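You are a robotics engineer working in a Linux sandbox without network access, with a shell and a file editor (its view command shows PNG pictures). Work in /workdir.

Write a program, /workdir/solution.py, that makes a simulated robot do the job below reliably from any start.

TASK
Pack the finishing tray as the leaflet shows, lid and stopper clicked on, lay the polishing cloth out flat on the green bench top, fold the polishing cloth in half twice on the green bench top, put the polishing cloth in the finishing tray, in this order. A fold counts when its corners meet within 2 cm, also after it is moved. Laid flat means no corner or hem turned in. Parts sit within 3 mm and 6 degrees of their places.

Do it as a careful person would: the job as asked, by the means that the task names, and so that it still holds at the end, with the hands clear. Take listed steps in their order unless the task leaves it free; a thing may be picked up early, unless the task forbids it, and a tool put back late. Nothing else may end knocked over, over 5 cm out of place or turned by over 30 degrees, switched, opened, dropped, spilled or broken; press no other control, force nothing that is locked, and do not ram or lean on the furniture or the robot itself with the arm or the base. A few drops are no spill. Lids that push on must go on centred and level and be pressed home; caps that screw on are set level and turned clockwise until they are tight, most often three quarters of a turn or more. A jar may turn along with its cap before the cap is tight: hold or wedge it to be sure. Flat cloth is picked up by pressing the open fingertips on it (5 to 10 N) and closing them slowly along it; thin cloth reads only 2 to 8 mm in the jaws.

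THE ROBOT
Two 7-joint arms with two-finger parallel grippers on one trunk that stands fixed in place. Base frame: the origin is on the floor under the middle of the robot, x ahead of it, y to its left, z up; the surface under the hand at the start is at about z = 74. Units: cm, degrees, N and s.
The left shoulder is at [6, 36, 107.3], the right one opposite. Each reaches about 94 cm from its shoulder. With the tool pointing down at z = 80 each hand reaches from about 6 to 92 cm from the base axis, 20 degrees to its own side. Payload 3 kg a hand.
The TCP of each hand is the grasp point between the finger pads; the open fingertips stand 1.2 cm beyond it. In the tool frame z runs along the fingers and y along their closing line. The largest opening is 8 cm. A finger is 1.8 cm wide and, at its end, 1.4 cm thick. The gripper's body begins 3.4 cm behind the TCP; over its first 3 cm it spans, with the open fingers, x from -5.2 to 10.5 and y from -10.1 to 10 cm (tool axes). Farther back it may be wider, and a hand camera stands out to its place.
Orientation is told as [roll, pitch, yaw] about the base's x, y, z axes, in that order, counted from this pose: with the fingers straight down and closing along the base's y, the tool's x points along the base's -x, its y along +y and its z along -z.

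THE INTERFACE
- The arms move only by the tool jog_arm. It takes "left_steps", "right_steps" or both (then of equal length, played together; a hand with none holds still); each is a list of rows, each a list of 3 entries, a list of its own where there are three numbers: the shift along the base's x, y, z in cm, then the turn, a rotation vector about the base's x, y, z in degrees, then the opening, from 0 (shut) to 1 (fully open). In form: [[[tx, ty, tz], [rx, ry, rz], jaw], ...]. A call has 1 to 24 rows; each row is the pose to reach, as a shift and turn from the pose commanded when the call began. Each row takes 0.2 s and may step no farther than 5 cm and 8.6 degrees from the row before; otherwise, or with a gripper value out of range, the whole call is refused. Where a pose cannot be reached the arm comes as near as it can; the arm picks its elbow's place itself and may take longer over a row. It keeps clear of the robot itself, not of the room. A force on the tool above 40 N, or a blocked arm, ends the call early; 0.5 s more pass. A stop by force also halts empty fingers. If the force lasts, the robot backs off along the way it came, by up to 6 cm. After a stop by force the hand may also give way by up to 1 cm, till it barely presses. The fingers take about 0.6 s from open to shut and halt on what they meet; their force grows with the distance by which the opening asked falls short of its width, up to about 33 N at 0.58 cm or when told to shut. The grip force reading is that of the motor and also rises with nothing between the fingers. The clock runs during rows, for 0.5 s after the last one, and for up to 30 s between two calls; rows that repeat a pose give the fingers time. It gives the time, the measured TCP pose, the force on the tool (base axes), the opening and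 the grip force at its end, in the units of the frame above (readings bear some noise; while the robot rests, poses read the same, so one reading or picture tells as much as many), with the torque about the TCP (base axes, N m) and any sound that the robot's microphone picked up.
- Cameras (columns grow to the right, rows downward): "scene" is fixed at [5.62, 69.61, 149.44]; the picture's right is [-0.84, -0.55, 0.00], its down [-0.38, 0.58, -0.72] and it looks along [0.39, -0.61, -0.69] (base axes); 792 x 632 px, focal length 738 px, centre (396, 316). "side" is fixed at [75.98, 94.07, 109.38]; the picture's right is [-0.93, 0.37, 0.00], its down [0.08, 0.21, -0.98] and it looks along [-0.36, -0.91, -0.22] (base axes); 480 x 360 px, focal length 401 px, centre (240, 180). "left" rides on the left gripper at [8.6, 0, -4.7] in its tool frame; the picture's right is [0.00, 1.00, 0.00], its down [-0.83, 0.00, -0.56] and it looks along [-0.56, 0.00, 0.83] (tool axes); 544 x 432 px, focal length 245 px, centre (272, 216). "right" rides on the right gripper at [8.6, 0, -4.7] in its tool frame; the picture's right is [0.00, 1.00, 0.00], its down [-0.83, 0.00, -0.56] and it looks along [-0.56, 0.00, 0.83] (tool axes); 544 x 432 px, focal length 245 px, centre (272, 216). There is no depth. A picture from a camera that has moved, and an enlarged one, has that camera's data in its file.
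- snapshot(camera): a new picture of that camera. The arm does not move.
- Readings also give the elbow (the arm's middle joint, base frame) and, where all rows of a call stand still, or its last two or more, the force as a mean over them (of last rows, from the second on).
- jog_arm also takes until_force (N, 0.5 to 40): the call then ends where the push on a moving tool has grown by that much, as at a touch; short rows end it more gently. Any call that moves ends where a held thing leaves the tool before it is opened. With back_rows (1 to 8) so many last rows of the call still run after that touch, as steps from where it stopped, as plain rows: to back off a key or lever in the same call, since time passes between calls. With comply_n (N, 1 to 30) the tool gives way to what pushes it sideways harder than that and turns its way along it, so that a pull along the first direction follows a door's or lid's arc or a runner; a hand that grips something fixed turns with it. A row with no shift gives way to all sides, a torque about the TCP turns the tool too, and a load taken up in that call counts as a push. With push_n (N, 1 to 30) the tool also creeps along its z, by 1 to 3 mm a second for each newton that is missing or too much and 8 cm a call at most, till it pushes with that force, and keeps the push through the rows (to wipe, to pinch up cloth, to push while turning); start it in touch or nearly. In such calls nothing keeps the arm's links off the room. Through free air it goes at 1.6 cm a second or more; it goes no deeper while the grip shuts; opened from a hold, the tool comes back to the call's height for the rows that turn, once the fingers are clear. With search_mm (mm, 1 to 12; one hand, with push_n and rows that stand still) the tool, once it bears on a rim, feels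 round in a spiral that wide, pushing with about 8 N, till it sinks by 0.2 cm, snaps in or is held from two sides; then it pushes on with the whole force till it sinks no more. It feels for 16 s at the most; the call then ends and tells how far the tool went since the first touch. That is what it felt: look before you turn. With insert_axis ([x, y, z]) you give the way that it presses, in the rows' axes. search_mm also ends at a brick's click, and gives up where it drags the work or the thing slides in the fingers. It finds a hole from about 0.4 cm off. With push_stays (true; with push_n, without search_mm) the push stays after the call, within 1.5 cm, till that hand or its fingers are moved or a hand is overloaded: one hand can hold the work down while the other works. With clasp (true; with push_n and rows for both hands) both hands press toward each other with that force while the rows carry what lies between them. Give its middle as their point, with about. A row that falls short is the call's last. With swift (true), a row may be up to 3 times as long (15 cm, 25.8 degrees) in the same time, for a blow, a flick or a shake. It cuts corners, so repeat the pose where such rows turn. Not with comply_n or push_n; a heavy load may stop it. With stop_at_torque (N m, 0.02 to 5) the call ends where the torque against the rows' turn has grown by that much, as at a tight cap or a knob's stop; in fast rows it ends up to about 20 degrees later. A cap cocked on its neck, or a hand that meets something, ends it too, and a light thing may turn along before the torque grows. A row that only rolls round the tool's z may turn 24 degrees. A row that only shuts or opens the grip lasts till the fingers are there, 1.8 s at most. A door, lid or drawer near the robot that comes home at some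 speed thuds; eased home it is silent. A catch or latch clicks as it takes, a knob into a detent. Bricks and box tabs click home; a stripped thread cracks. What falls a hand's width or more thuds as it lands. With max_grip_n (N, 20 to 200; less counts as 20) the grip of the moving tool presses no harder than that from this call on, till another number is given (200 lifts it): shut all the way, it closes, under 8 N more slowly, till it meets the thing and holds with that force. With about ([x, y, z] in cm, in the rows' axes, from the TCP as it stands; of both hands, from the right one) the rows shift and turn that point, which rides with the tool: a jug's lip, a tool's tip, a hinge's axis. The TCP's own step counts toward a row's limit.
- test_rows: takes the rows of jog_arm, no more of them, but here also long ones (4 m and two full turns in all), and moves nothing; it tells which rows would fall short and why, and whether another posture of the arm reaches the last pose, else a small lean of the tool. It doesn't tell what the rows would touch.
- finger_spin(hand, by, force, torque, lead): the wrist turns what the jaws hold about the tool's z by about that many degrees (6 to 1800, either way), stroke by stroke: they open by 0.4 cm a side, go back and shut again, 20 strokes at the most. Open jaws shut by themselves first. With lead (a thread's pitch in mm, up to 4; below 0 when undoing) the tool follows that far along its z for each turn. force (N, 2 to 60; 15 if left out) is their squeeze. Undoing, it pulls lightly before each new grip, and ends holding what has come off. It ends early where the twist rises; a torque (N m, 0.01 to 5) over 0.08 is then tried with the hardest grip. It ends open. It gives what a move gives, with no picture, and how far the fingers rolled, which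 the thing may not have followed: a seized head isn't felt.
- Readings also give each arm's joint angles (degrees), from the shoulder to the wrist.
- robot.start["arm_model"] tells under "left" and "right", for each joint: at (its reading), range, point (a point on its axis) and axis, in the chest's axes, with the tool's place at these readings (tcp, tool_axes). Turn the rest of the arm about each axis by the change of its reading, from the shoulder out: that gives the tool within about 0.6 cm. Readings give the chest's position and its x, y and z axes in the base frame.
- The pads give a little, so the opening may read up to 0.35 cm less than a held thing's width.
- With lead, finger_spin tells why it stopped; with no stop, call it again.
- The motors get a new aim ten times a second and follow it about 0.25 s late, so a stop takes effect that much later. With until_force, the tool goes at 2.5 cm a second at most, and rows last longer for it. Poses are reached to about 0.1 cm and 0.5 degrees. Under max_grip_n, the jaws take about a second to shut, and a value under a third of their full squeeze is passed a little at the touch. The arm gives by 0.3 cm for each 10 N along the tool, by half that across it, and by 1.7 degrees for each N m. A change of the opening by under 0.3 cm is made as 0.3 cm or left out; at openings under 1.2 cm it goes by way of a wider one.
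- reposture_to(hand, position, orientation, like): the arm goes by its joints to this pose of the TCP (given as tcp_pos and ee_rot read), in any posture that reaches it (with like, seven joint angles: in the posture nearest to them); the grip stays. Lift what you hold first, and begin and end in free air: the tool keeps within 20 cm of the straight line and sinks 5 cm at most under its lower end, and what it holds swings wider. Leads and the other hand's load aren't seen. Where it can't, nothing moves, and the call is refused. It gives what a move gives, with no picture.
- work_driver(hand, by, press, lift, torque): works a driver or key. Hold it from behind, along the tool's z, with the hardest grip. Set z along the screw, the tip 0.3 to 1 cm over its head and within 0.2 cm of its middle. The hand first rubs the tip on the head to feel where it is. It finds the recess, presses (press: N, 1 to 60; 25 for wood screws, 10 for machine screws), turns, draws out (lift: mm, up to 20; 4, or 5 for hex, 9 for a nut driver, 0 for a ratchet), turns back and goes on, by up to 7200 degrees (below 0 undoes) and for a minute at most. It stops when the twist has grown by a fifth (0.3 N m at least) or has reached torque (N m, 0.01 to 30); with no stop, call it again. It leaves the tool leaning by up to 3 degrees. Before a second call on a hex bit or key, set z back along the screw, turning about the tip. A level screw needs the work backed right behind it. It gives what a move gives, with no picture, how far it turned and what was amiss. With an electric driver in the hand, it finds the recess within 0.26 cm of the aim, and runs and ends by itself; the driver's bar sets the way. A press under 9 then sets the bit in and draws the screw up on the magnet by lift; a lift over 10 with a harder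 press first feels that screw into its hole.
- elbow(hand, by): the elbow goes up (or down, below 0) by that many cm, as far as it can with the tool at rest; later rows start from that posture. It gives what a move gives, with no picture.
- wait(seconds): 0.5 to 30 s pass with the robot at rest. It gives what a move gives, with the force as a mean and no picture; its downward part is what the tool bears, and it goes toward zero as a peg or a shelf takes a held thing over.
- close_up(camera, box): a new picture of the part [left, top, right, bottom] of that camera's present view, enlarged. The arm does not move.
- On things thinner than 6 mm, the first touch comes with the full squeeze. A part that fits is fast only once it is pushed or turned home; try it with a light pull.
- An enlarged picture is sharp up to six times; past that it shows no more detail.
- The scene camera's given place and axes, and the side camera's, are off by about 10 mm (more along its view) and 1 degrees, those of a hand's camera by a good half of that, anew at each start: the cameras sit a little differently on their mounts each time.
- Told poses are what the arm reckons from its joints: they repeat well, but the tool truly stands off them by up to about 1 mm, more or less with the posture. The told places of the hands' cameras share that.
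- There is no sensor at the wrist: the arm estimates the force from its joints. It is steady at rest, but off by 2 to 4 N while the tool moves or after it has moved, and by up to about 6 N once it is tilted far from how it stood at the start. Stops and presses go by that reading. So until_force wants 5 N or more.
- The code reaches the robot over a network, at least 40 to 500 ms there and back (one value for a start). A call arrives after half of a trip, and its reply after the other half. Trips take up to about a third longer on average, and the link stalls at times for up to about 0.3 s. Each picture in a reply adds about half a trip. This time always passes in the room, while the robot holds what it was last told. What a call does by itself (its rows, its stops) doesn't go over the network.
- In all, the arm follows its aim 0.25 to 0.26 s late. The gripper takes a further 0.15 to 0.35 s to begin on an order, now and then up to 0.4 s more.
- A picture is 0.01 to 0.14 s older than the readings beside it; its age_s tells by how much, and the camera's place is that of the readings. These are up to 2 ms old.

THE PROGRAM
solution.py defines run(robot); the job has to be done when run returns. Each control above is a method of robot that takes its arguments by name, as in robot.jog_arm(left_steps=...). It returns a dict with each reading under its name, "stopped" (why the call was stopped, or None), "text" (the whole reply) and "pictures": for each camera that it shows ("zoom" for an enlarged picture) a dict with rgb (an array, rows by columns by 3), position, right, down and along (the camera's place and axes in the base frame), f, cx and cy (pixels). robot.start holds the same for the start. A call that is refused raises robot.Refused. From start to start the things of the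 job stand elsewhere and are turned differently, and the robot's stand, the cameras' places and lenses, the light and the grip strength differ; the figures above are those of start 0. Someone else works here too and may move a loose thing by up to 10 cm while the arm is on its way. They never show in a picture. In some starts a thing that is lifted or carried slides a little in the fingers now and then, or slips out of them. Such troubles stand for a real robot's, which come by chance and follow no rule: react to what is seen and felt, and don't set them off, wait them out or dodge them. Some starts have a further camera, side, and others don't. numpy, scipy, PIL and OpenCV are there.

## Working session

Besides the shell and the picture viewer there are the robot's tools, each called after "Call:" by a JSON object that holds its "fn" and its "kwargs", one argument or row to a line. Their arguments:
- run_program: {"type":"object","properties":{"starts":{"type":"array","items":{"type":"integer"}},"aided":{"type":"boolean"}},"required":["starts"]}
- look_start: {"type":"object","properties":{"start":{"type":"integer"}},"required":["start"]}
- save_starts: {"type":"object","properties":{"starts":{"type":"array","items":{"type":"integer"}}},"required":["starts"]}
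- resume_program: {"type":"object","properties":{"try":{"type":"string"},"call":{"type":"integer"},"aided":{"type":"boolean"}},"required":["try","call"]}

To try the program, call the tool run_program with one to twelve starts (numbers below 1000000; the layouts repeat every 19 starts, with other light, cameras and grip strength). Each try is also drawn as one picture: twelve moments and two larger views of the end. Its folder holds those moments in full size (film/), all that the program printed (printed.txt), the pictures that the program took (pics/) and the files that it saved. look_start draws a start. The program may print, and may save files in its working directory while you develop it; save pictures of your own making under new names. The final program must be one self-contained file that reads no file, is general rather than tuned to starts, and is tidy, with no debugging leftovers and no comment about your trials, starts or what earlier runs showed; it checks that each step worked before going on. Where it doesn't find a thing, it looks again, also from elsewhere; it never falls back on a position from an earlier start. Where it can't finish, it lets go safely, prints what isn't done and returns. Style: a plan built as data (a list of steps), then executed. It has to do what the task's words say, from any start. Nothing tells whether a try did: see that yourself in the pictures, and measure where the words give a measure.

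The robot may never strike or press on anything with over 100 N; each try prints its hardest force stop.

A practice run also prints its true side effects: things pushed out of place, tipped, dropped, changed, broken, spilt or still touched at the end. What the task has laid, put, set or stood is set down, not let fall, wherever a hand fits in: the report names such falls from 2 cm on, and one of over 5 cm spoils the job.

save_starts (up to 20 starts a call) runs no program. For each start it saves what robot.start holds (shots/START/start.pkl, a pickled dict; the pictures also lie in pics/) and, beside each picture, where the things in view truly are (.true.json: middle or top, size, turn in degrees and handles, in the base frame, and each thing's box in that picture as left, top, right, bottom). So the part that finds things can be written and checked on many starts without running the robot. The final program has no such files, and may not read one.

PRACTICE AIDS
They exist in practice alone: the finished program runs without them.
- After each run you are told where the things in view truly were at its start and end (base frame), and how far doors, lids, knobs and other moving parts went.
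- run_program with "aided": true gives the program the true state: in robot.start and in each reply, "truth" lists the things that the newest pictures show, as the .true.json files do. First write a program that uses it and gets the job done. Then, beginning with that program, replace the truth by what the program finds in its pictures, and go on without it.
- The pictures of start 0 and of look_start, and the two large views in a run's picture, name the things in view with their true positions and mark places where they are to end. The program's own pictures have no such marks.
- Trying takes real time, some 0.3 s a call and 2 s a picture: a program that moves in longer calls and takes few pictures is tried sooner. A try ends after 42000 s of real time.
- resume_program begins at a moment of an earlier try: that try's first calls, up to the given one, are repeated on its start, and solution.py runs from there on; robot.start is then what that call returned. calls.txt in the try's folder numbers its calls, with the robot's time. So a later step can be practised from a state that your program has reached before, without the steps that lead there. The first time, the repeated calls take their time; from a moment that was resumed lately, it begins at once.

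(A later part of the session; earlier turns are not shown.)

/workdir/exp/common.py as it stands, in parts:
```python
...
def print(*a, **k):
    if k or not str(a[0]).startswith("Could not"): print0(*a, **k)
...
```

```bash
cd /workdir && sed -n 1766,2230p solution.py
```

```text
# ---------------------------------------------------------------- handling the cloth

PINCH_OPENING = 4.2
EAR_OPENING = 3.6
PINCH_FORCE = 7.0
FINGER_STEP = 0.34
LEAST_FORCE = 3.2
ROOMY = 35.0
HANG_Z = 117.0
NEAREST_X = 16.0
LEAN_BACK = 15.0
ROUNDS = 30


@dataclass
class Pinch:
    """A pose for the open fingertips on the cloth, and how far inside the hem that is."""
    cost: float
    position: np.ndarray
    axes: np.ndarray
    opening: float = PINCH_OPENING
    inside: float = 0.0
    drift: np.ndarray = 0.0


@dataclass
class Lift:
    """Pinches for both hands on one hem; once that is swung square, the hands lay it away (1) or toward (-1) the robot."""
    cost: float
    pinches: dict
    spin: float
    way: int


def fingertips_at(xy, axes):
    """The TCP's position when the fingertips rest on the cloth at this point."""
    return at(xy - TIP * axes[:2, 2], BENCH_Z + 0.1 + tip_height(axes))


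def finger_drop(axes, opening):
    """How far the TCP stands above the lower of the opened fingers."""
    return tip_height(axes) + (opening / 2 + 1.4) * abs(axes[2, 1])


def best_pair(left, right):
    """The cheapest two of these pinches that the hands can make at once, as {hand: pinch}; empty if there are none."""
    for a, b in sorted(product(left, right), key=lambda pair: pair[0].cost + pair[1].cost):
        if arms_apart((a.position, a.axes), (b.position, b.axes)):
            return {"left": a, "right": b}
    return {}


class ClothHands:
    """Looking at the cloth, pinching it up and laying it down."""

    def __init__(self, site):
        self.site, self.rig = site, site.rig
        self.where = self.outline = None
        self.tare, self.missed = {}, []

    @property
    def front(self):
        return self.site.bench[0][0]

    @property
    def lane(self):
        return max(0.0, self.site.tray.foot[1] + 38)

    @property
    def back(self):
        leaflet = self.site.leaflet
        return np.interp([self.lane - 18, self.lane + 18], leaflet[:, 1], leaflet[:, 0]).min()

    @property
    def middle(self):
        """Where the cloth is laid out: between the bench's edge and the leaflet, and not too near the shoulders."""
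        return np.array([max((self.front + self.back) / 2, min(38.5, self.back - 18)), self.lane])

    def look(self):
        """Measure the cloth from four pictures."""
        site = self.site
        if self.where is None:
            self.where = site.heap[:, :2].mean(0) if len(site.heap) else self.middle
            site.heap = np.zeros((0, 3))
        x, y = min(self.where[0], 56.0), float(np.clip(self.where[1], -8, 14))
        views = [view for back, z, pitch in ((0, 119, 21), (18, 117, -2)) for view in site.views_from(
            {h: eye_pose([max(x - back, 22), y + 18 * SIDE[h], z], 0, pitch) for h in HANDS})]
        self.outline = Outline(views, site)
        self.where = self.outline.centre
        return self.outline

    def poses_at(self, hand, xy, yaws, opening, margin=0.8):
        """The ways in which the hand can set its fingertips down here with one of these yaws."""
        obstacles, found = self.site.obstacles(), []
        obstacles = obstacles[np.linalg.norm(obstacles[:, :2] - xy, axis=1) < 35]
        for yaw in yaws:
            for pitch in (0, 15, -15, 30):
                axes = tool(yaw, pitch)
                position = fingertips_at(xy, axes)
                cramped = max(0.0, ROOMY - stretch(hand, position, axes))
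                if cramped < 6.0 and reachable(hand, position, axes) and clearance(obstacles, position, axes, opening) > margin:
                    cost = abs(pitch) / 30 + abs(twist(hand, position, axes) + 10) / 150 + cramped / 2
                    found.append(Pinch(cost, position, axes, opening))
        return found

    def pinches(self, hand, anchor, inward, margin=0.1):
        """Pinches near this anchor that have both fingertips that far inside the cloth, best first."""
        outline, target, found = self.outline, anchor.point, []
        offsets = Grid((-8, -8), (8, 8), 0.2).points(0)[..., :2].reshape(-1, 2)
        offsets = offsets[outline.depth(target + offsets @ [inward, across(inward)]) > 0.8 + margin]
        centres = target + offsets @ [inward, across(inward)]
        again = any(np.linalg.norm(target - xy) < 7 for xy in self.missed)
        opening, overlap = PINCH_OPENING + 0.8 * again, 0.8 if anchor.corner > 0.7 and not again and margin < 1 else 1.5
        spans = np.array([[x, side * y] for side in (1, -1) for x in (-0.9, 0.9) for y in (0.8, opening / 2, opening / 2 + overlap)])
        shunned = sum(2.0 * (np.linalg.norm(centres - xy, axis=1) < 1.5) for xy in self.missed)
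        for yaw in bearing(inward) + np.arange(-67.5, 91, 22.5):
            prints = centres[:, None] + spans @ [heading(yaw), heading(yaw + 90)]
            cost = (np.abs(offsets) @ [0.6, 0.35] + 1.2 * np.maximum(outline.height(prints).max(1) - LOW, 0)
                    + shunned + 100 * ((outline.depth(prints) < margin) | ~self.site.open_bench(prints)).any(1))
            if cost.min(initial=100) < 100:
                best = int(np.argmin(cost))
                inside = offsets[best, 0] + opening / 2 * abs(heading(yaw + 90) @ inward)
                found += [Pinch(pose.cost + cost[best], pose.position, pose.axes, opening, inside)
                          for pose in self.poses_at(hand, centres[best], (yaw, yaw + 180), opening)]
        return sorted(found, key=lambda pinch: pinch.cost)

    def lean(self, hand, position, axes, line=LEFTWARD, wish=0.0):
        """The angle nearest to the wish at which the tool can lean about this line, for the arm's reach and the leaflet's sake."""
        backdrop = self.site.backdrop()
        return next((a for a in sorted(np.arange(-45, 46, 7.5), key=lambda a: abs(a - wish - 0.1))
                     if NEAREST + 1.0 < stretch(hand, position, turn(line, a) @ axes) < FARTHEST
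                     and clearance(backdrop, position, turn(line, a) @ axes, PINCH_OPENING) > 0.8), wish)

    def lifts(self, first, second, top_only):
        """The best way to lift the cloth by two anchors for each way of sharing them between the hands.

        Fingertips that keep off the edge take the top layer only, which opens a doubled cloth.
        """
        outline, span = self.outline, np.linalg.norm(second.point - first.point)
        if (outline.centre - first.point) @ across(second.point - first.point) < 0:
            first, second = second, first
        inward, promise = across(unit(second.point - first.point)), outline.promise(first, second)
        for way, ends in ((-1, (first, second)), (1, (second, first))):
            spin = wrap(90 - bearing(ends[0].point - ends[1].point))
            if abs(spin) > 115:
                continue
            options = {h: [] for h in HANDS}
            for h, end in zip(HANDS, ends):
                for pinch in self.pinches(h, end, inward, 1.5 if top_only and end.angle > 65 else 0.1):
                    yaw = yaw_of(h, pinch.axes) + spin
                    if -185 < SIDE[h] * yaw < 50 and len(options[h]) < 24:
                        pinch.cost += abs(wrap(yaw + 90, 180)) / (10 if promise > 0.8 else 60)
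                        options[h].append(pinch)
            pinches = best_pair(*options.values())
            if pinches:
                cost = sum(pinch.cost for pinch in pinches.values()) + abs(spin) / 90 - 40 * promise
                yield Lift(cost - 3.5 * way * (outline.openness > 0.7 and promise > 0.75), pinches, spin, way)

    def best_lift(self, top_only):
        outline, best = self.outline, None
        pairs = [pair for pair in combinations(outline.anchors(), 2) if np.linalg.norm(pair[0].point - pair[1].point) > 12.5]
        for pair in sorted(pairs, key=lambda pair: -outline.promise(*pair))[:12]:
            if best is not None and 4 - 40 * outline.promise(*pair) > best.cost:
                break
            best = min(filter(None, [best, *self.lifts(*pair, top_only)]), key=lambda lift: lift.cost, default=None)
        return best

    def take_tare(self):
        self.tare = {h: float(np.clip(self.rig.force(h)[2], -2.5, 2.5)) for h in HANDS}

    def touch(self, pinches):
        """Set the fingertips down on the cloth; whether they got to their places."""
        rig, legs = self.rig, {}
        for h, pinch in pinches.items():
            wide, jaw = at(pinch.position[:2] + [-3, 6 * SIDE[h] * (len(pinches) - 1)], 101.0), pinch.opening / FULL_OPEN
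            legs[h] = [((rig.pos(h) + wide) / 2, between(h, rig.axes(h), pinch.axes, 0.5), jaw), (wide, pinch.axes, jaw)]
        rig.follow(legs)
        rig.unwind()
        rig.follow({h: [(at(pinch.position, 85.0), pinch.axes, None)] for h, pinch in pinches.items()})
        rig.raise_elbows()
        rig.follow({h: [(pinch.position + UP * 1.5, pinch.axes, None)] for h, pinch in pinches.items()}, step=1.5)
        if any(np.linalg.norm(rig.pos(h) - pinch.position - UP * 1.5) > 0.7 for h, pinch in pinches.items()):
            return False
        self.take_tare()
        return all(self.lower(h, pinch) for h, pinch in pinches.items())

    def lower(self, hand, pinch):
        """Go down to the first touch, with the elbow higher if a joint is at its end; whether the fingertips got there."""
        for _ in range(3):
            felt = self.rig.move(hand, pinch.position + UP * 0.05, pinch.axes, step=0.3, until_force=6.0)["stopped"]
            if felt or np.linalg.norm(self.rig.pos(hand) - pinch.position) < 0.6:
                return True
            self.rig.call("elbow", hand=hand, by=10)
        return False

    def press(self, strokes, force=PINCH_FORCE, **options):
        """Keep the fingertips pressed down through {hand: [(shift, opening), ...]}; a tightly folded arm presses less."""
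        rig, tare = self.rig, max(self.tare[h] for h in strokes)
        gentle = min(np.interp(stretch(h, rig.pos(h), rig.axes(h)), (31.5, 34, 38), (LEAST_FORCE, 6.0, 14.0)) + self.tare[h]
                     for h in strokes)
        force = max(min(force + tare, gentle), LEAST_FORCE + tare, 1.0)
        return rig.follow({h: [(rig.pos(h) + shift + 0.02 * (k % 2) * rig.axes(h)[:, 0], None, width / FULL_OPEN)
                               for k, (shift, width) in enumerate(stroke[:1] * 3 + stroke)]
                           for h, stroke in strokes.items()}, push_n=force, **options)

    def rise(self, height, hands=HANDS):
        self.rig.follow({h: [(self.rig.pos(h) + UP * height, None, None)] for h in hands}, step=1.5)

    def gather(self, pinches, force):
        """Close the pressed fingertips along the cloth, going on more gently after a stop by force."""
        rig = self.rig
        for _ in range(4):
            widths = {h: rig.width(h) for h in pinches}
            shut = np.r_[0, np.linspace(0, 1, int(max(widths.values()) / FINGER_STEP) + 1), 1, 1, 1]
            stopped = self.press({h: [(before * width * pinches[h].drift, (1 - now) * width) for before, now in zip(shut, shut[1:])]
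                                  for h, width in widths.items()}, force)["stopped"]
            if not stopped:
                break
            if "force" in stopped:
                force = max(force / 2, LEAST_FORCE)

    def pinch(self, pinches, force=PINCH_FORCE, together=False):
        """Pinch the cloth up; whether every hand holds it."""
        rig = self.rig
        if self.touch(pinches):
            for group in [pinches] if together else [{h: pinches[h]} for h in pinches]:
                self.gather(group, force)
            rig.follow({h: [(rig.pos(h) + UP * 2.5, None, 0.0)] for h in pinches}, step=1.5)
        missed = [pinch.position[:2] for h, pinch in pinches.items() if not self.holds(h)]
        self.missed = missed and self.missed + missed
        return not missed

    def holds(self, hand):
        return 0.08 < self.rig.width(hand) < 1.8

    def release(self, hands=HANDS, opening=PINCH_OPENING):
        """Open the hands just over the bench, and lift them."""
        rig, jaw = self.rig, opening / FULL_OPEN
        low = {h: at(rig.pos(h), max(rig.pos(h)[2], BENCH_Z + 0.6 + finger_drop(rig.axes(h), opening))) for h in hands}
        rig.follow({h: [(low[h], None, jaw / 2), (None, None, jaw), (None, None, jaw), (None, None, jaw),
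                        (low[h] + UP * 8, None, None)] for h in hands}, step=2.0)

    def trail(self):
        """Lift the cloth by a corner or tip and draw it far along the bench, so that its lowest corner trails."""
        rig, site, outline = self.rig, self.site, self.outline
        for anchor in sorted(outline.anchors(), key=lambda anchor: anchor.angle - 100 * (anchor.corner + anchor.hem)):
            options = self.pinches("left", anchor, anchor.inward)
            if options:
                break
        else:
            raise Trouble("no edge of the cloth is within reach")
        site.park("right")
        if not self.pinch({"left": options[0]}):
            return self.release(["left"])
        x = float(np.clip(self.back - 18, 39, 52))
        end = np.array([x, min(site.bench[1][1] - 6, 40.0), BENCH_Z + 2.5])
        start, axes = np.array([x, max(site.tray.foot[1] + 20, end[1] - 58), 119.0]), tool(-90, -35)
        while stretch("left", start, axes) > FARTHEST - 2:
            start[1] += 1.0
        here = rig.pos("left")
        rig.follow({"left": [(at((here + [x, here[1], 0]) / 2, 100), None, None),
                             (np.array([x, min(here[1], 15), 121]), between("left", rig.axes("left"), tool(-90), 0.5), None),
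                             (start, axes, None), (start + [0, 12, -7], None, None),
                             (end + [0, -8, 2], tool(-90), None), (end, None, None)]}, step=3.5)
        self.release(["left"])
        self.where = end[:2] - [0, 22]

    def hang(self, lift):
        """Lift the hem, swing it square and pull it taut; the distance between the hands."""
        rig = self.rig
        held = {h: rig.pos(h) for h in HANDS}
        centre, gap = (held["left"] + held["right"]) / 2, np.linalg.norm(held["left"] - held["right"])
        top = at(self.middle, HANG_Z)
        rig.follow({h: [(at((centre + top) / 2 + turn(UP, lift.spin / 2) @ (held[h] - centre), 100),
                         turn(UP, lift.spin / 2) @ rig.axes(h), None),
                        (top + [0, SIDE[h] * gap / 2, 0], turn(UP, lift.spin) @ rig.axes(h), None)] for h in HANDS}, step=2.5)
        rig.raise_elbows()
        for _ in range(3):
            taut = rig.follow({h: [(rig.pos(h) + [0, np.clip(21 - gap / 2, 0.5, 5.5) * SIDE[h], 0], None, None)] for h in HANDS},
                              step=0.25, until_force=5.0)["stopped"]
            gap = np.linalg.norm(rig.pos("left") - rig.pos("right"))
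            if taut or gap > 41 or not all(map(self.holds, HANDS)):
                break
        return gap - 0.3

    def lay(self, lift, gap):
        """Lower the hanging cloth while drawing it along, so that it comes down from its lower hem on.

        On the way out, the bench's edge strokes open what is turned under.
        """
        rig, way = self.rig, lift.way
        square = gap > 27 and all(abs(rig.axes(h)[0, 1]) > 0.9 for h in HANDS) and (way > 0 or self.front > 26)
        length = CLOTH_SIDE - np.mean([pinch.inside for pinch in lift.pinches.values()])
        start = max(self.front - 4, NEAREST_X) if way > 0 else self.back - 1
        end = self.middle[0] + way * (min(length, 28.5) - CLOTH_SIDE / 2 - 3.0 - square)
        sags = ((0, 6), (5, 10), (12, 15), (18, 18)) if way > 0 else ((0, -1), (3, 2), (10, 7), (17, 14.5))
        profile = [(start - way, HANG_Z - BENCH_Z - TIP, 0), *[(start + way * run, length - sag, 0) for run, sag in sags],
                   (end - 6 * way, 6.5, LEAN_BACK), (end, 2.5, LEAN_BACK), (end - 0.7 * way, 1.0, LEAN_BACK),
                   (end - 0.7 * way, 0.5, LEAN_BACK)]
        paths = {h: [] for h in HANDS}
        for h, (x, height, lean) in product(HANDS, profile):
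            upright = tool(yaw_of(h, rig.axes(h))) if gap > 22 else rig.axes(h)
            position = np.array([x, self.middle[1] + SIDE[h] * gap / 2, BENCH_Z + TIP + height])
            axes = turn(LEFTWARD, self.lean(h, position, upright, wish=-way * lean * (gap > 22))) @ upright
            paths[h].append((position + UP * (finger_drop(axes, 0.3) - TIP), axes, None))
        rig.follow({h: paths[h][:1] for h in HANDS}, step=2.5)
        rig.call("wait", seconds=1.0)
        rig.follow({h: paths[h][1:-2] for h in HANDS}, step=2.0)
        rig.follow({h: paths[h][-2:] for h in HANDS}, step=0.7)
        if square:
            self.draw_hem_out(way)
        else:
            self.slip_out()
        self.where = self.middle

    def draw_hem_out(self, way):
        """Let go of the hem with the front fingers pressed on it, so that it cannot fall back or curl under."""
        rig, legs = self.rig, {}
        self.take_tare()
        for h in HANDS:
            axes = turn(LEFTWARD, 4.0 * way) @ tool(yaw_of(h, rig.axes(h)))
            legs[h] = [(fingertips_at((rig.pos(h) + TIP * rig.axes(h)[:, 2])[:2], axes) + UP * 0.15, axes, None)]
        rig.follow(legs, step=0.3, swing=5.0)
        pull = np.clip(self.back - 8.8 - max(rig.pos(h)[0] for h in HANDS), 0, 2.5)
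        stroke = [(0.0, width) for width in np.linspace(0, 6.6, 12)] + [(run, 6.6) for run in np.linspace(0, pull, 8)]
        self.press({h: [(AHEAD * way * run + UP * 0.035 * width, width) for run, width in stroke] for h in HANDS}, 4.5)
        self.rise(8)

    def slip_out(self):
        """Open the hands a little and take them out sideways."""
        rig, jaw = self.rig, 2.0 / FULL_OPEN
        low = {h: rig.pos(h) + UP * abs(rig.axes(h)[2, 1]) for h in HANDS}
        rig.follow({h: [(low[h], None, jaw)] * 3 + [(low[h] + LEFTWARD * SIDE[h] * 3, None, jaw)] for h in HANDS}, step=1.0)
        self.release()

    def fingertips_on(self, hand, xy, stroke=(0.0, 0.0)):
        """The poses in which the shut fingers can press on this point and make this stroke from it."""
        poses = self.poses_at(hand, xy, (0, -90 * SIDE[hand], 180), 0.0) if self.site.open_bench(xy, 0.7) else []
        return [pose for pose in poses if clearance(self.site.obstacles(), pose.position + at(stroke, 0), pose.axes, 0.0) > 0.2]

    def smooth(self):
        """Press a fingertip on each corner of the slackest hem and draw them out; whether there was one to do."""
        quad, frame, out = self.outline.quad(), self.outline.frame(), self.outline.lying_out()
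        centre = np.clip(frame.mean(0), self.middle - [0.5, 20], self.middle + [0.5, 20])
        spin = turn(UP, np.clip(bearing(frame[1] - frame[0]), -2, 2))[:2, :2]
        shifts = (centre + (CLOTH_SIDE / 2 + 0.3) * CORNERS @ spin.T - quad) * out[:, None]
        needs = (shifts * CORNERS).max(1)
        spots = np.where(out[:, None], quad - 1.5 * CORNERS, frame - 6.0 * CORNERS)
        for pair in sorted(([2, 1], [3, 0], [2, 3], [0, 1]), key=lambda pair: (sum(pair) != 3) - needs[pair].max()):
            outward = CORNERS[pair].mean(0)
            strokes = shifts[pair] - np.outer(np.minimum(shifts[pair] @ outward, 0), outward)
            pinches = best_pair(*map(self.fingertips_on, HANDS, spots[pair], strokes))
            if needs[pair].max() > 0.8 and pinches:
                if self.touch(pinches):
                    self.press({h: [(share * at(stroke, 0), 0.0) for share in np.linspace(0, 1, 12)]
                                for h, stroke in zip(HANDS, strokes)}, LEAST_FORCE)
                self.rise(6)
                return True
        return False

    def open_ear(self, k):
        """Brush this turned-in corner out and bend its crease the other way, while the other hand holds the cloth."""
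        rig, frame, options = self.rig, self.outline.frame(), []
        outward = unit(frame[k] - frame.mean(0))
        for hand, held in product(HANDS, ((k + 1) % 4, k - 1)):
            yaws = bearing(outward) + np.add.outer((90, -90), (0, 15, -15, 30, -30)).ravel()
            poses = {hand: self.poses_at(hand, frame[k] - 2.8 * outward, yaws, EAR_OPENING, 0.2),
                     OTHER[hand]: self.fingertips_on(OTHER[hand], frame[held] - 5 * CORNERS[held])}
            for pose in poses[hand]:
                pose.cost += 3 * abs(pose.axes[2, 0]) + abs(pose.axes[:2, 0] @ outward)
                pose.position -= at(6 * outward, 0)
            options += [(hand, pinches) for pinches in [best_pair(poses["left"], poses["right"])] if pinches]
        if not options:
            return
        hand, pinches = min(options, key=lambda option: sum(pinch.cost for pinch in option[1].values()))
        if self.touch(pinches):
            start = pinches[hand].position + UP * 0.15
            rig.follow({OTHER[hand]: [(None, None, None)] * 4}, push_n=LEAST_FORCE + 0.5, push_stays=True)
            rig.follow({hand: [(start, None, None), (start + at(6 * outward, 0), None, None)]}, step=0.6)
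            self.press({hand: [(0.0, EAR_OPENING - less) for less in np.r_[np.linspace(0, 2, 6), np.linspace(2, 0, 6), 0, 0]]})
        self.rise(6)

    def finish(self):
        """Smooth the cloth and open its ears, for as long as that makes it flatter; whether it is flat."""
        opened, shares = [], [self.outline.openness]
        while len(shares) < 9 and self.outline.is_open() and not self.outline.is_flat():
            ears = np.flatnonzero(~self.outline.lying_out() & (self.outline.overhang < 0))
            futile = len(shares) > 2 and max(shares[-2:]) < max(shares[:-2]) + 0.01
            if futile or (len(ears) and shares[-1] > 0.95) or not self.smooth():
                if not len(ears) or opened.count(ears[0]) > 1 or shares[-1] < 0.93:
                    break
                self.open_ear(ears[0])
                opened.append(ears[0])
            shares.append(self.look().openness)
        return self.outline.is_flat()

    def spread(self):
        """Work the cloth open, each time lifting it by the two points that promise most, until it lies flat."""
        widest, stalled = 0.0, 0
        for _ in range(ROUNDS):
            self.look()
            if self.finish():
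                return
            outline = self.outline
            stalled = 0 if outline.openness > min(widest + 0.04, 0.75) else stalled + 1
            widest = max(widest, outline.openness)
            liftable = stalled < 4 and outline.centre[0] < self.back - 6
            lift = self.best_lift(stalled % 2 == 1 and not self.missed) if liftable else None
            if lift is None:
                widest = 0.0
                self.trail()
            elif self.pinch(lift.pinches):
                self.lay(lift, self.hang(lift))
            else:
                self.release()
        raise Trouble("the cloth does not lie flat")


# ---------------------------------------------------------------- folding and stowing the cloth

DRAG = 29.0
TAUT = 0.4
SPINE_OPENING = 4.6
SPINE_DEPTH = 2.3
SPINE_LIFTS = (4.5, 6.5, 8.0)
REGRIP_OPENING = 1.6
FOUR_LAYERS = (0.265, 0.9)
PLEAT = 0.22


@dataclass(frozen=True, eq=False)
class Fold:
    """The corners between which the crease runs, the way it is carried, how it is pinched, and the size that results."""
    sides: tuple
    way: np.ndarray
    opening: float
    force: float
    insets: dict
    pitches: tuple
    size: tuple


FIRST_FOLD = Fold(([2, 3], [0, 1]), AHEAD[:2], 4.3, 5.5, {"left": 1.3, "right": 1.3}, (-10, 0, 8, 15, 23, 30, 40), (16.8, 33.6))
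SECOND_FOLD = Fold(([1, 2], [0, 3]), -LEFTWARD[:2], 4.6, 6.0, {"left": 1.1, "right": 1.3}, (-12, -16, -20), (16.8, 16.6))


def roomy_y(x, distance):
    """The y at which the right hand, at this x, is that far from its shoulder."""
    return SHOULDER["right"][1] + np.sqrt(max(distance ** 2 - (x - SHOULDER["right"][0]) ** 2, 0.0))


class Folder(ClothHands):
    """Folds the flat cloth along lifted creases and draws it into the tray."""

    def __init__(self, site):
        super().__init__(site)
        self.tolerance = 0.8

    def check_size(self, size, fold):
        """Corners that do not meet make the folded cloth larger by half their distance."""
        excess = size - fold.size
        if excess.max() > self.tolerance or excess.min() < -1.2:
            self.tolerance = min(self.tolerance + 0.1, 1.1)
            raise Trouble("the cloth's corners do not meet")
```

```bash
cd /workdir && cat > m.py <<'E'
import cv2,numpy as np
d='runs/198_start2007/pics/'
rows=[]
for names in (['428_left','453_left','478_left'],['429_right','454_right','479_right'],['503_left','530_left','543_left']):
    r=[]
    for n in names:
        im=cv2.imread(d+n+'.png'); cv2.putText(im,n,(5,20),0,0.7,(0,0,255),2); r.append(im)
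    rows.append(np.hstack(r))
cv2.imwrite('v/leaf2007.png',np.vstack(rows))
E
./py m.py; cat exp/f1.py; cat build.sh
```

```text
def run(robot):
    rig = Rig(robot); rig.last_truth = robot.start.get("truth", [])
    site = Workplace(rig); plan = make_plan(site)
    for s in plan[6:]: s.tries = 3
    try:
        left = execute(robot, plan[:6]); save_site(site); log("PACKED", not left, rig.n)
        if not left: left = execute(robot, plan[6:])
        site.lift_hands(); print("undone", [s.goal for s in left])
    except Exception as e:
        print(traceback.format_exc()[-600:]); log("FAILED", repr(e))
#!/bin/bash
# usage: build.sh [experiment file]   (no argument: the final program)
cd /workdir
if [ -n "$1" ]; then cat src/[a-y]_*.py exp/common.py "$1" > solution.py
else cat src/[a-y]_*.py | grep -vE '^ *(log|note|mark|rel|keep|in_hand|tag)\(' > solution.py; fi
python3 -m py_compile solution.py && wc -l solution.py
```

View /workdir/v/leaf2007.png

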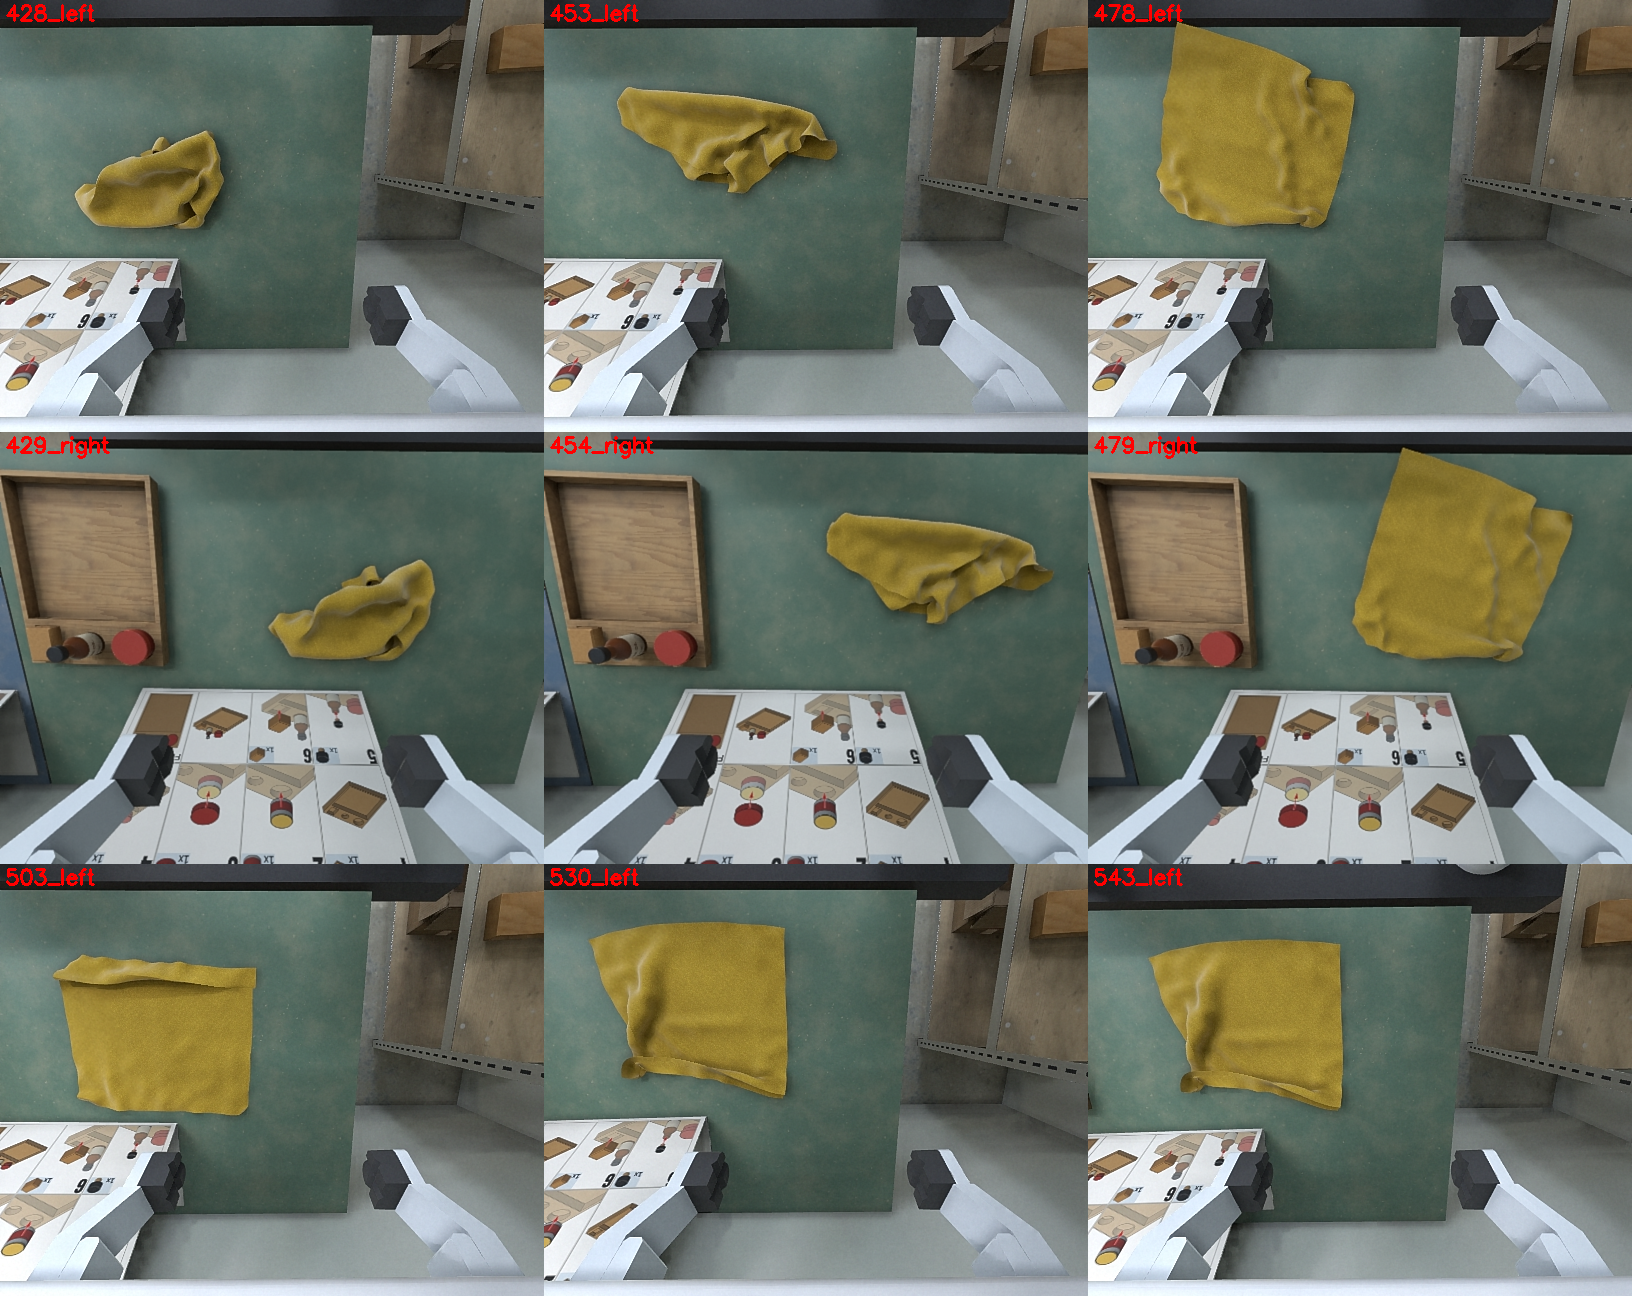

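```bash
cd /workdir && cat > m.py <<'E'
import glob,re
d='runs/198_start2007/'
pics=sorted([p.split('/')[-1] for p in glob.glob(d+'pics/*.png') if not p.split('/')[-1].startswith('000')],key=lambda n:int(n.split('_')[0]))
calls=[l.split() for l in open(d+'calls.txt')]
snaps=[c for c in calls if c[-1] in('snapshot','close_up')]
print(len(pics),len(snaps))
for p,c in zip(pics,snaps):
    if 470<int(p.split('_')[0])<560: print(p,c)
E
./py m.py; cat exp/common.py | head -150
```

```text
307 307
478_left.png ['428', '1050.0', 's', 'snapshot']
479_right.png ['429', '1050.4', 's', 'snapshot']
481_left.png ['431', '1052.9', 's', 'snapshot']
482_right.png ['432', '1053.4', 's', 'snapshot']
503_left.png ['452', '1117.4', 's', 'snapshot']
504_right.png ['453', '1117.8', 's', 'snapshot']
506_left.png ['455', '1120.7', 's', 'snapshot']
507_right.png ['456', '1121.2', 's', 'snapshot']
530_left.png ['477', '1201.5', 's', 'snapshot']
531_right.png ['478', '1202.0', 's', 'snapshot']
533_left.png ['480', '1204.4', 's', 'snapshot']
534_right.png ['481', '1204.8', 's', 'snapshot']
543_left.png ['490', '1229.0', 's', 'snapshot']
544_right.png ['491', '1229.5', 's', 'snapshot']
546_left.png ['493', '1231.7', 's', 'snapshot']
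547_right.png ['494', '1232.2', 's', 'snapshot']
555_left.png ['502', '1253.6', 's', 'snapshot']
556_right.png ['503', '1254.1', 's', 'snapshot']
558_left.png ['505', '1256.3', 's', 'snapshot']
559_right.png ['506', '1256.8', 's', 'snapshot']


import pickle, time, os, traceback
np.set_printoptions(precision=2, suppress=True, linewidth=200)
def truth(rig, name):
    for t in getattr(rig, "last_truth", [])[::-1]:
        if t["name"] == name and "centre" in t: return {k: v for k, v in t.items() if k not in ("name", "box", "size", "corners")}
_call = Rig.call
def _logged(self, name, **a):
    t0 = time.time()
    r = _call(self, name, **a)
    self.n = getattr(self, "n", 0) + 1
    if "truth" in r:
        old = getattr(self, "last_truth", list(self.robot.start.get("truth", [])))
        self.last_truth = list({(t["name"], "top" in t): t for t in old + r["truth"]}.values())
    if name not in ("snapshot", "close_up", "test_rows"):
        hs = [h for h in HANDS if h + "_steps" in a or a.get("hand") == h] or HANDS
        extra = {k[:25]: v for k, v in r.items() if not k.startswith(("left", "right", "chest", "stop")) and k not in ("text", "truth", "pictures", "time_s")}
        log("#%d %s t=%.0f (%.0fs)" % (self.n, name.replace("jog_arm", ""), r.get("time_s", 0), time.time() - t0),
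              *["%s %s %s w%.2f F%s e%.0f" % (h[0], r[h + "_tcp_pos"], [round(v) for v in r[h + "_ee_rot"]], r[h + "_grip_width"], r[h + "_wrist_force"], lean(self, h)) for h in hs],
              (r["stopped"] or "").replace("the force on the tool changed by as much as", "TOUCH")[:82], extra or "")
        if "until_force" in a and not r["stopped"] and "short" in r["text"]: log("TEXT", r["text"][:400].replace("\n", " "))
    return r
Rig.call = _logged
def lean(rig, h):
    wrist = rig.pos(h) - 20.7 * rig.axes(h)[:, 2] - SHOULDER[h]
    return SIDE[h] * (np.array(rig.state[h + "_elbow"]) - SHOULDER[h])[:2] @ across(unit(wrist[:2]))
def dump(name, obj):
    pickle.dump(obj, open(name + ".pkl", "wb"))
def raw(view):
    return dict(rgb=view.rgb, f=view.f, cx=view.centre[0] + .5, cy=view.centre[1] + .5, position=view.told_pos,
                right=view.told_axes[:, 0], down=view.told_axes[:, 1], along=view.told_axes[:, 2])
_logf = open("log.txt", "a")
def log(*a):
    print(*a, file=_logf, flush=True)
def save_site(site):
    rig = site.rig
    dump("site", dict(corr=rig.correction, gain=rig.gain, bench=site.bench, leaflet=site.leaflet, tray=(site.tray.foot, site.tray.yaw), n=rig.n, lens=rig.lens, side="side" in rig.robot.start["pictures"]))
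def resume(robot, folder, packed=PARTS):
    S = pickle.load(open("/workdir/runs/%s/site.pkl" % folder, "rb"))
    r = robot.wait(seconds=0.5)
    L = {h: (v["f"], v["centre"]) if isinstance(v, dict) else v for h, v in S["lens"].items()}
    r["pictures"] = {h: dict(f=L[h][0], cx=L[h][1][0], cy=L[h][1][1]) for h in HANDS}
    if S.get("side", True): r["pictures"]["side"] = None
    robot.start = r
    rig = Rig(robot); rig.last_truth = r.get("truth", []); rig.n = 1
    for h in HANDS:
        if rig.width(h) < 1.5: rig.jaw[h] = 0.0
    rig.correction, rig.gain = S["corr"], S["gain"]
    site = Workplace(rig); site.bench, site.leaflet, site.tray = S["bench"], S["leaflet"], Place(*S["tray"])
    pk = Packer(site); pk.packed = list(packed)
    for p in packed: site.places[p] = pk.home(p)
    dump("site", S)
    return rig, site, pk
def shot(rig, im):
    rig.shots = getattr(rig, "shots", 0) + 1
    cv2.imwrite("shot_%02d.png" % rig.shots, im[:, :, ::-1])
def picture(view, o, t, tag):
    g = Grid(o.centre - 26, o.centre + 26, 0.1); im = view.sample(view.rgb, g.points(74.1)).copy()
    P = lambda p: tuple(int(v) for v in g.cells(p)[::-1])
    for p, r in zip(o.edge, o.raised): cv2.circle(im, P(p), 1, (0, 255, 255) if r < LOW else (255, 0, 255), -1)
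    for an in o.anchors(): cv2.circle(im, P(an.point - 0.8 * an.inward), int(3 + 4 * an.corner), (0, 255, 0) if an.hem > .5 else (255, 255, 255), -1)
    if t:
        for k, p in enumerate(t["own_corners"]):
            cv2.circle(im, P(np.array(p)), 7, (255, 0, 0), 2 if p[2] < 74.4 else -1)
        tag += " %.2f" % t["lies_open"]
    cv2.putText(im, tag + " A%.2f" % o.openness, (5, 26), 0, 0.9, (255, 255, 255), 2)
    return im
def draw(rig, view, o, tag):
    shot(rig, picture(view, o, truth(rig, "polishing cloth"), tag)); rig.marked = rig.shots
def cloth_line(rig, tag):
    t = truth(rig, "polishing cloth")
    if t is None: return log("CLOTH #%d" % rig.n, tag)
    C = np.array(t["own_corners"]); D = sorted(np.linalg.norm(a - b) for i, a in enumerate(C) for b in C[:i])
    log("CLOTH #%d" % rig.n, tag, " ".join("%.1f,%.1f,%.1f" % (c[0], c[1], c[2] - 74) for c in C), "| pairs %.1f %.1f" % tuple(D[:2]) if D[-1] > 15 else "| spread %.1f" % D[-1], "top %.1f open %.2f" % (t["top_z"] - 74, t["lies_open"]))
_tag = [""]
def tag(t): _tag[0] = t; log("move", t)
def note(rig, views, o):
    tag = _tag[0]; _tag[0] = ""
    rig.looks = getattr(rig, "looks", 0) + 1
    q = o.quad(); cloth_line(rig, "look%d %s A%.2f slack %.1f ext %s" % (rig.looks, tag, o.openness, o.slack(), extent(o.edge).round(1)))
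    dump("look_%02d" % rig.looks, dict(views=[(raw(v), rig.correction[h]) for v, h in zip(views, HANDS * 2)], truth=truth(rig, "polishing cloth"), tag=tag))
    draw(rig, views[0], o, "%d %s" % (rig.looks, tag)); rig.last_o = o
def mark(rig, poses):
    poses = {h: (p.position, p.axes) for h, p in poses.items()}
    log("poses", [(h, np.round(p, 1), round(yaw_of(h, a)), np.round(a[:, 2], 2)) for h, (p, a) in poses.items()])
    if not hasattr(rig, "last_o"): return
    f = "shot_%02d.png" % rig.marked; im = cv2.imread(f); g = Grid(rig.last_o.centre - 26, rig.last_o.centre + 26, 0.1)
    for p, a in poses.values():
        ends = [tuple(int(v) for v in g.cells(p + s * 2.3 * a[:, 1])[::-1]) for s in (1, -1)]
        cv2.line(im, *ends, (255, 0, 0), 4)
    cv2.imwrite(f, im)
def variant():
    f = "/workdir/variant.txt"; k = int(open(f).read()); open(f, "w").write(str(k + 1)); return k
def keep(rig, view, point, tag=""):
    g = Grid(point[:2] - 20.8, point[:2] + 20.8, 0.08); im = view.sample(view.rgb, g.points(point[2]))[:521, :521].copy(); t = truth(rig, "polishing cloth")
    for k, p in enumerate(t["own_corners"] if t else []):
        q = g.cells(np.array(p)); cv2.circle(im, (int(q[1]), int(q[0])), 6, (255, 0, 0), 2)
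    cloth_line(rig, tag); rig.trays = getattr(rig, "trays", 0) + 1
    dump("tray_%02d" % rig.trays, dict(view=(raw(view), rig.correction["right"]), truth=t))
    cv2.putText(im, tag, (5, 28), 0, 0.9, (255, 255, 255), 2)
    shot(rig, im)
def rel(rig, tag, cam=None, picture=False):
    if not getattr(rig, "last_truth", None): return
    if tag in ("hang", "swept"):
        im = cv2.resize(rig.look("right").rgb[:, 56:488], (521, 521)); cv2.putText(im, tag, (5, 28), 0, 0.9, (255, 255, 255), 2); shot(rig, im)
    else: rig.look(cam or ("side" if "side" in rig.robot.start["pictures"] else "scene"))
    cloth_line(rig, tag)
def in_hand(pk, tag):
    rig = pk.rig; h = pk.grasp.hand
    if not getattr(rig, "last_truth", None): return
    t = truth(rig, pk.part.name)
    mid = pk.offset + pk.attitude[:, 2] * pk.part.height / 2
    log("inhand", tag, pk.part.name, ((np.array(t["centre"]) - rig.pos(h)) @ rig.axes(h) - mid).round(2), "tilt", t["tilt"], "w", rig.width(h))
def pack_all(site, pk, parts=PARTS):
    for part in parts:
        for _ in range(4):
            try:
                pk.pack(part); break
            except Trouble as e:
                print(e); log("TROUBLE", e)
                try: pk.put_aside()
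                except Trouble as e2: log("TROUBLE2", e2)
        else: return False
    return True
def zoom(rig, point, tag, cam="scene", half=18):
    v = rig.look(cam); c = v.project(point); r = half * v.f / np.linalg.norm(v.pos - point)
    box = [int(x) for x in (c[0] - r, c[1] - r * .8, c[0] + r, c[1] + r * .8)]
    im = rig.call("close_up", camera=cam, box=box)["pictures"]["zoom"]["rgb"]
    im = cv2.resize(im, (521, 521), interpolation=cv2.INTER_AREA); cv2.putText(im, tag, (5, 28), 0, 0.9, (255, 255, 255), 2); shot(rig, im)
print0 = print
def print(*a, **k):
    if k or not str(a[0]).startswith("Could not"): print0(*a, **k)
_examine, _look_round = Packer.examine, Packer.look_round
def _lr(self, part, middle):
    self.pics = _look_round(self, part, middle); self.eye = "left" if middle[1] > 5 else "right"; return self.pics
def _ex(self, part, ground):
    place = _examine(self, part, ground); rig = self.rig; rig.exams = getattr(rig, "exams", 0) + 1
    dump("exam_%02d" % rig.exams, dict(part=PARTS.index(part), ground=ground, views=[raw(p.view) for p in self.pics], corr=rig.correction[self.eye],
         tray=(self.site.tray.foot, self.site.tray.yaw), truth=truth(rig, part.name), n=rig.n))
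    return place
Packer.examine, Packer.look_round = _ex, _lr
Place.__repr__ = lambda p: "P(%s y%.0f t%.0f s%.0f %.2f)" % (np.round(p.foot, 2), p.yaw, p.tilt, p.spin, p.score)
```

```bash
cd /workdir && cat runs/198_start2007/pics/503_left.json; echo; cat py; cat > replay.py <<'E'
import glob,json,sys,pickle,numpy as np,cv2
import final_a as S
from scipy.spatial.transform import Rotation
np.set_printoptions(precision=2,suppress=True,linewidth=200)
def load(d,name):
    j=json.load(open(d+'pics/'+name[:-4]+'.json')); j['rgb']=cv2.imread(d+'pics/'+name)[:,:,::-1].copy(); return j
def names(d):
    return sorted([p.split('/')[-1] for p in glob.glob(d+'pics/*.png') if not p.split('/')[-1].startswith('000')],key=lambda n:int(n.split('_')[0]))
if __name__=='__main__':
    d='runs/198_start2007/'
    print({k:v for k,v in load(d,'503_left.png').items() if k!='rgb'})
E
./py replay.py
```

```text
{"position": [38.58, 17.93, 118.94], "right": [-0.0058, 1.0, 0.0068], "down": [0.9742, 0.0041, 0.2258], "along": [0.2257, 0.0079, -0.9742], "f": 244.7, "cx": 272.0, "cy": 216.0, "age_s": 0.117}
#!/bin/bash
cd /workdir; PYTHONPATH=.:$PYTHONPATH exec python3 "$@"
{'position': [38.58, 17.93, 118.94], 'right': [-0.0058, 1.0, 0.0068], 'down': [0.9742, 0.0041, 0.2258], 'along': [0.2257, 0.0079, -0.9742], 'f': 244.7, 'cx': 272.0, 'cy': 216.0, 'age_s': 0.117}
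```

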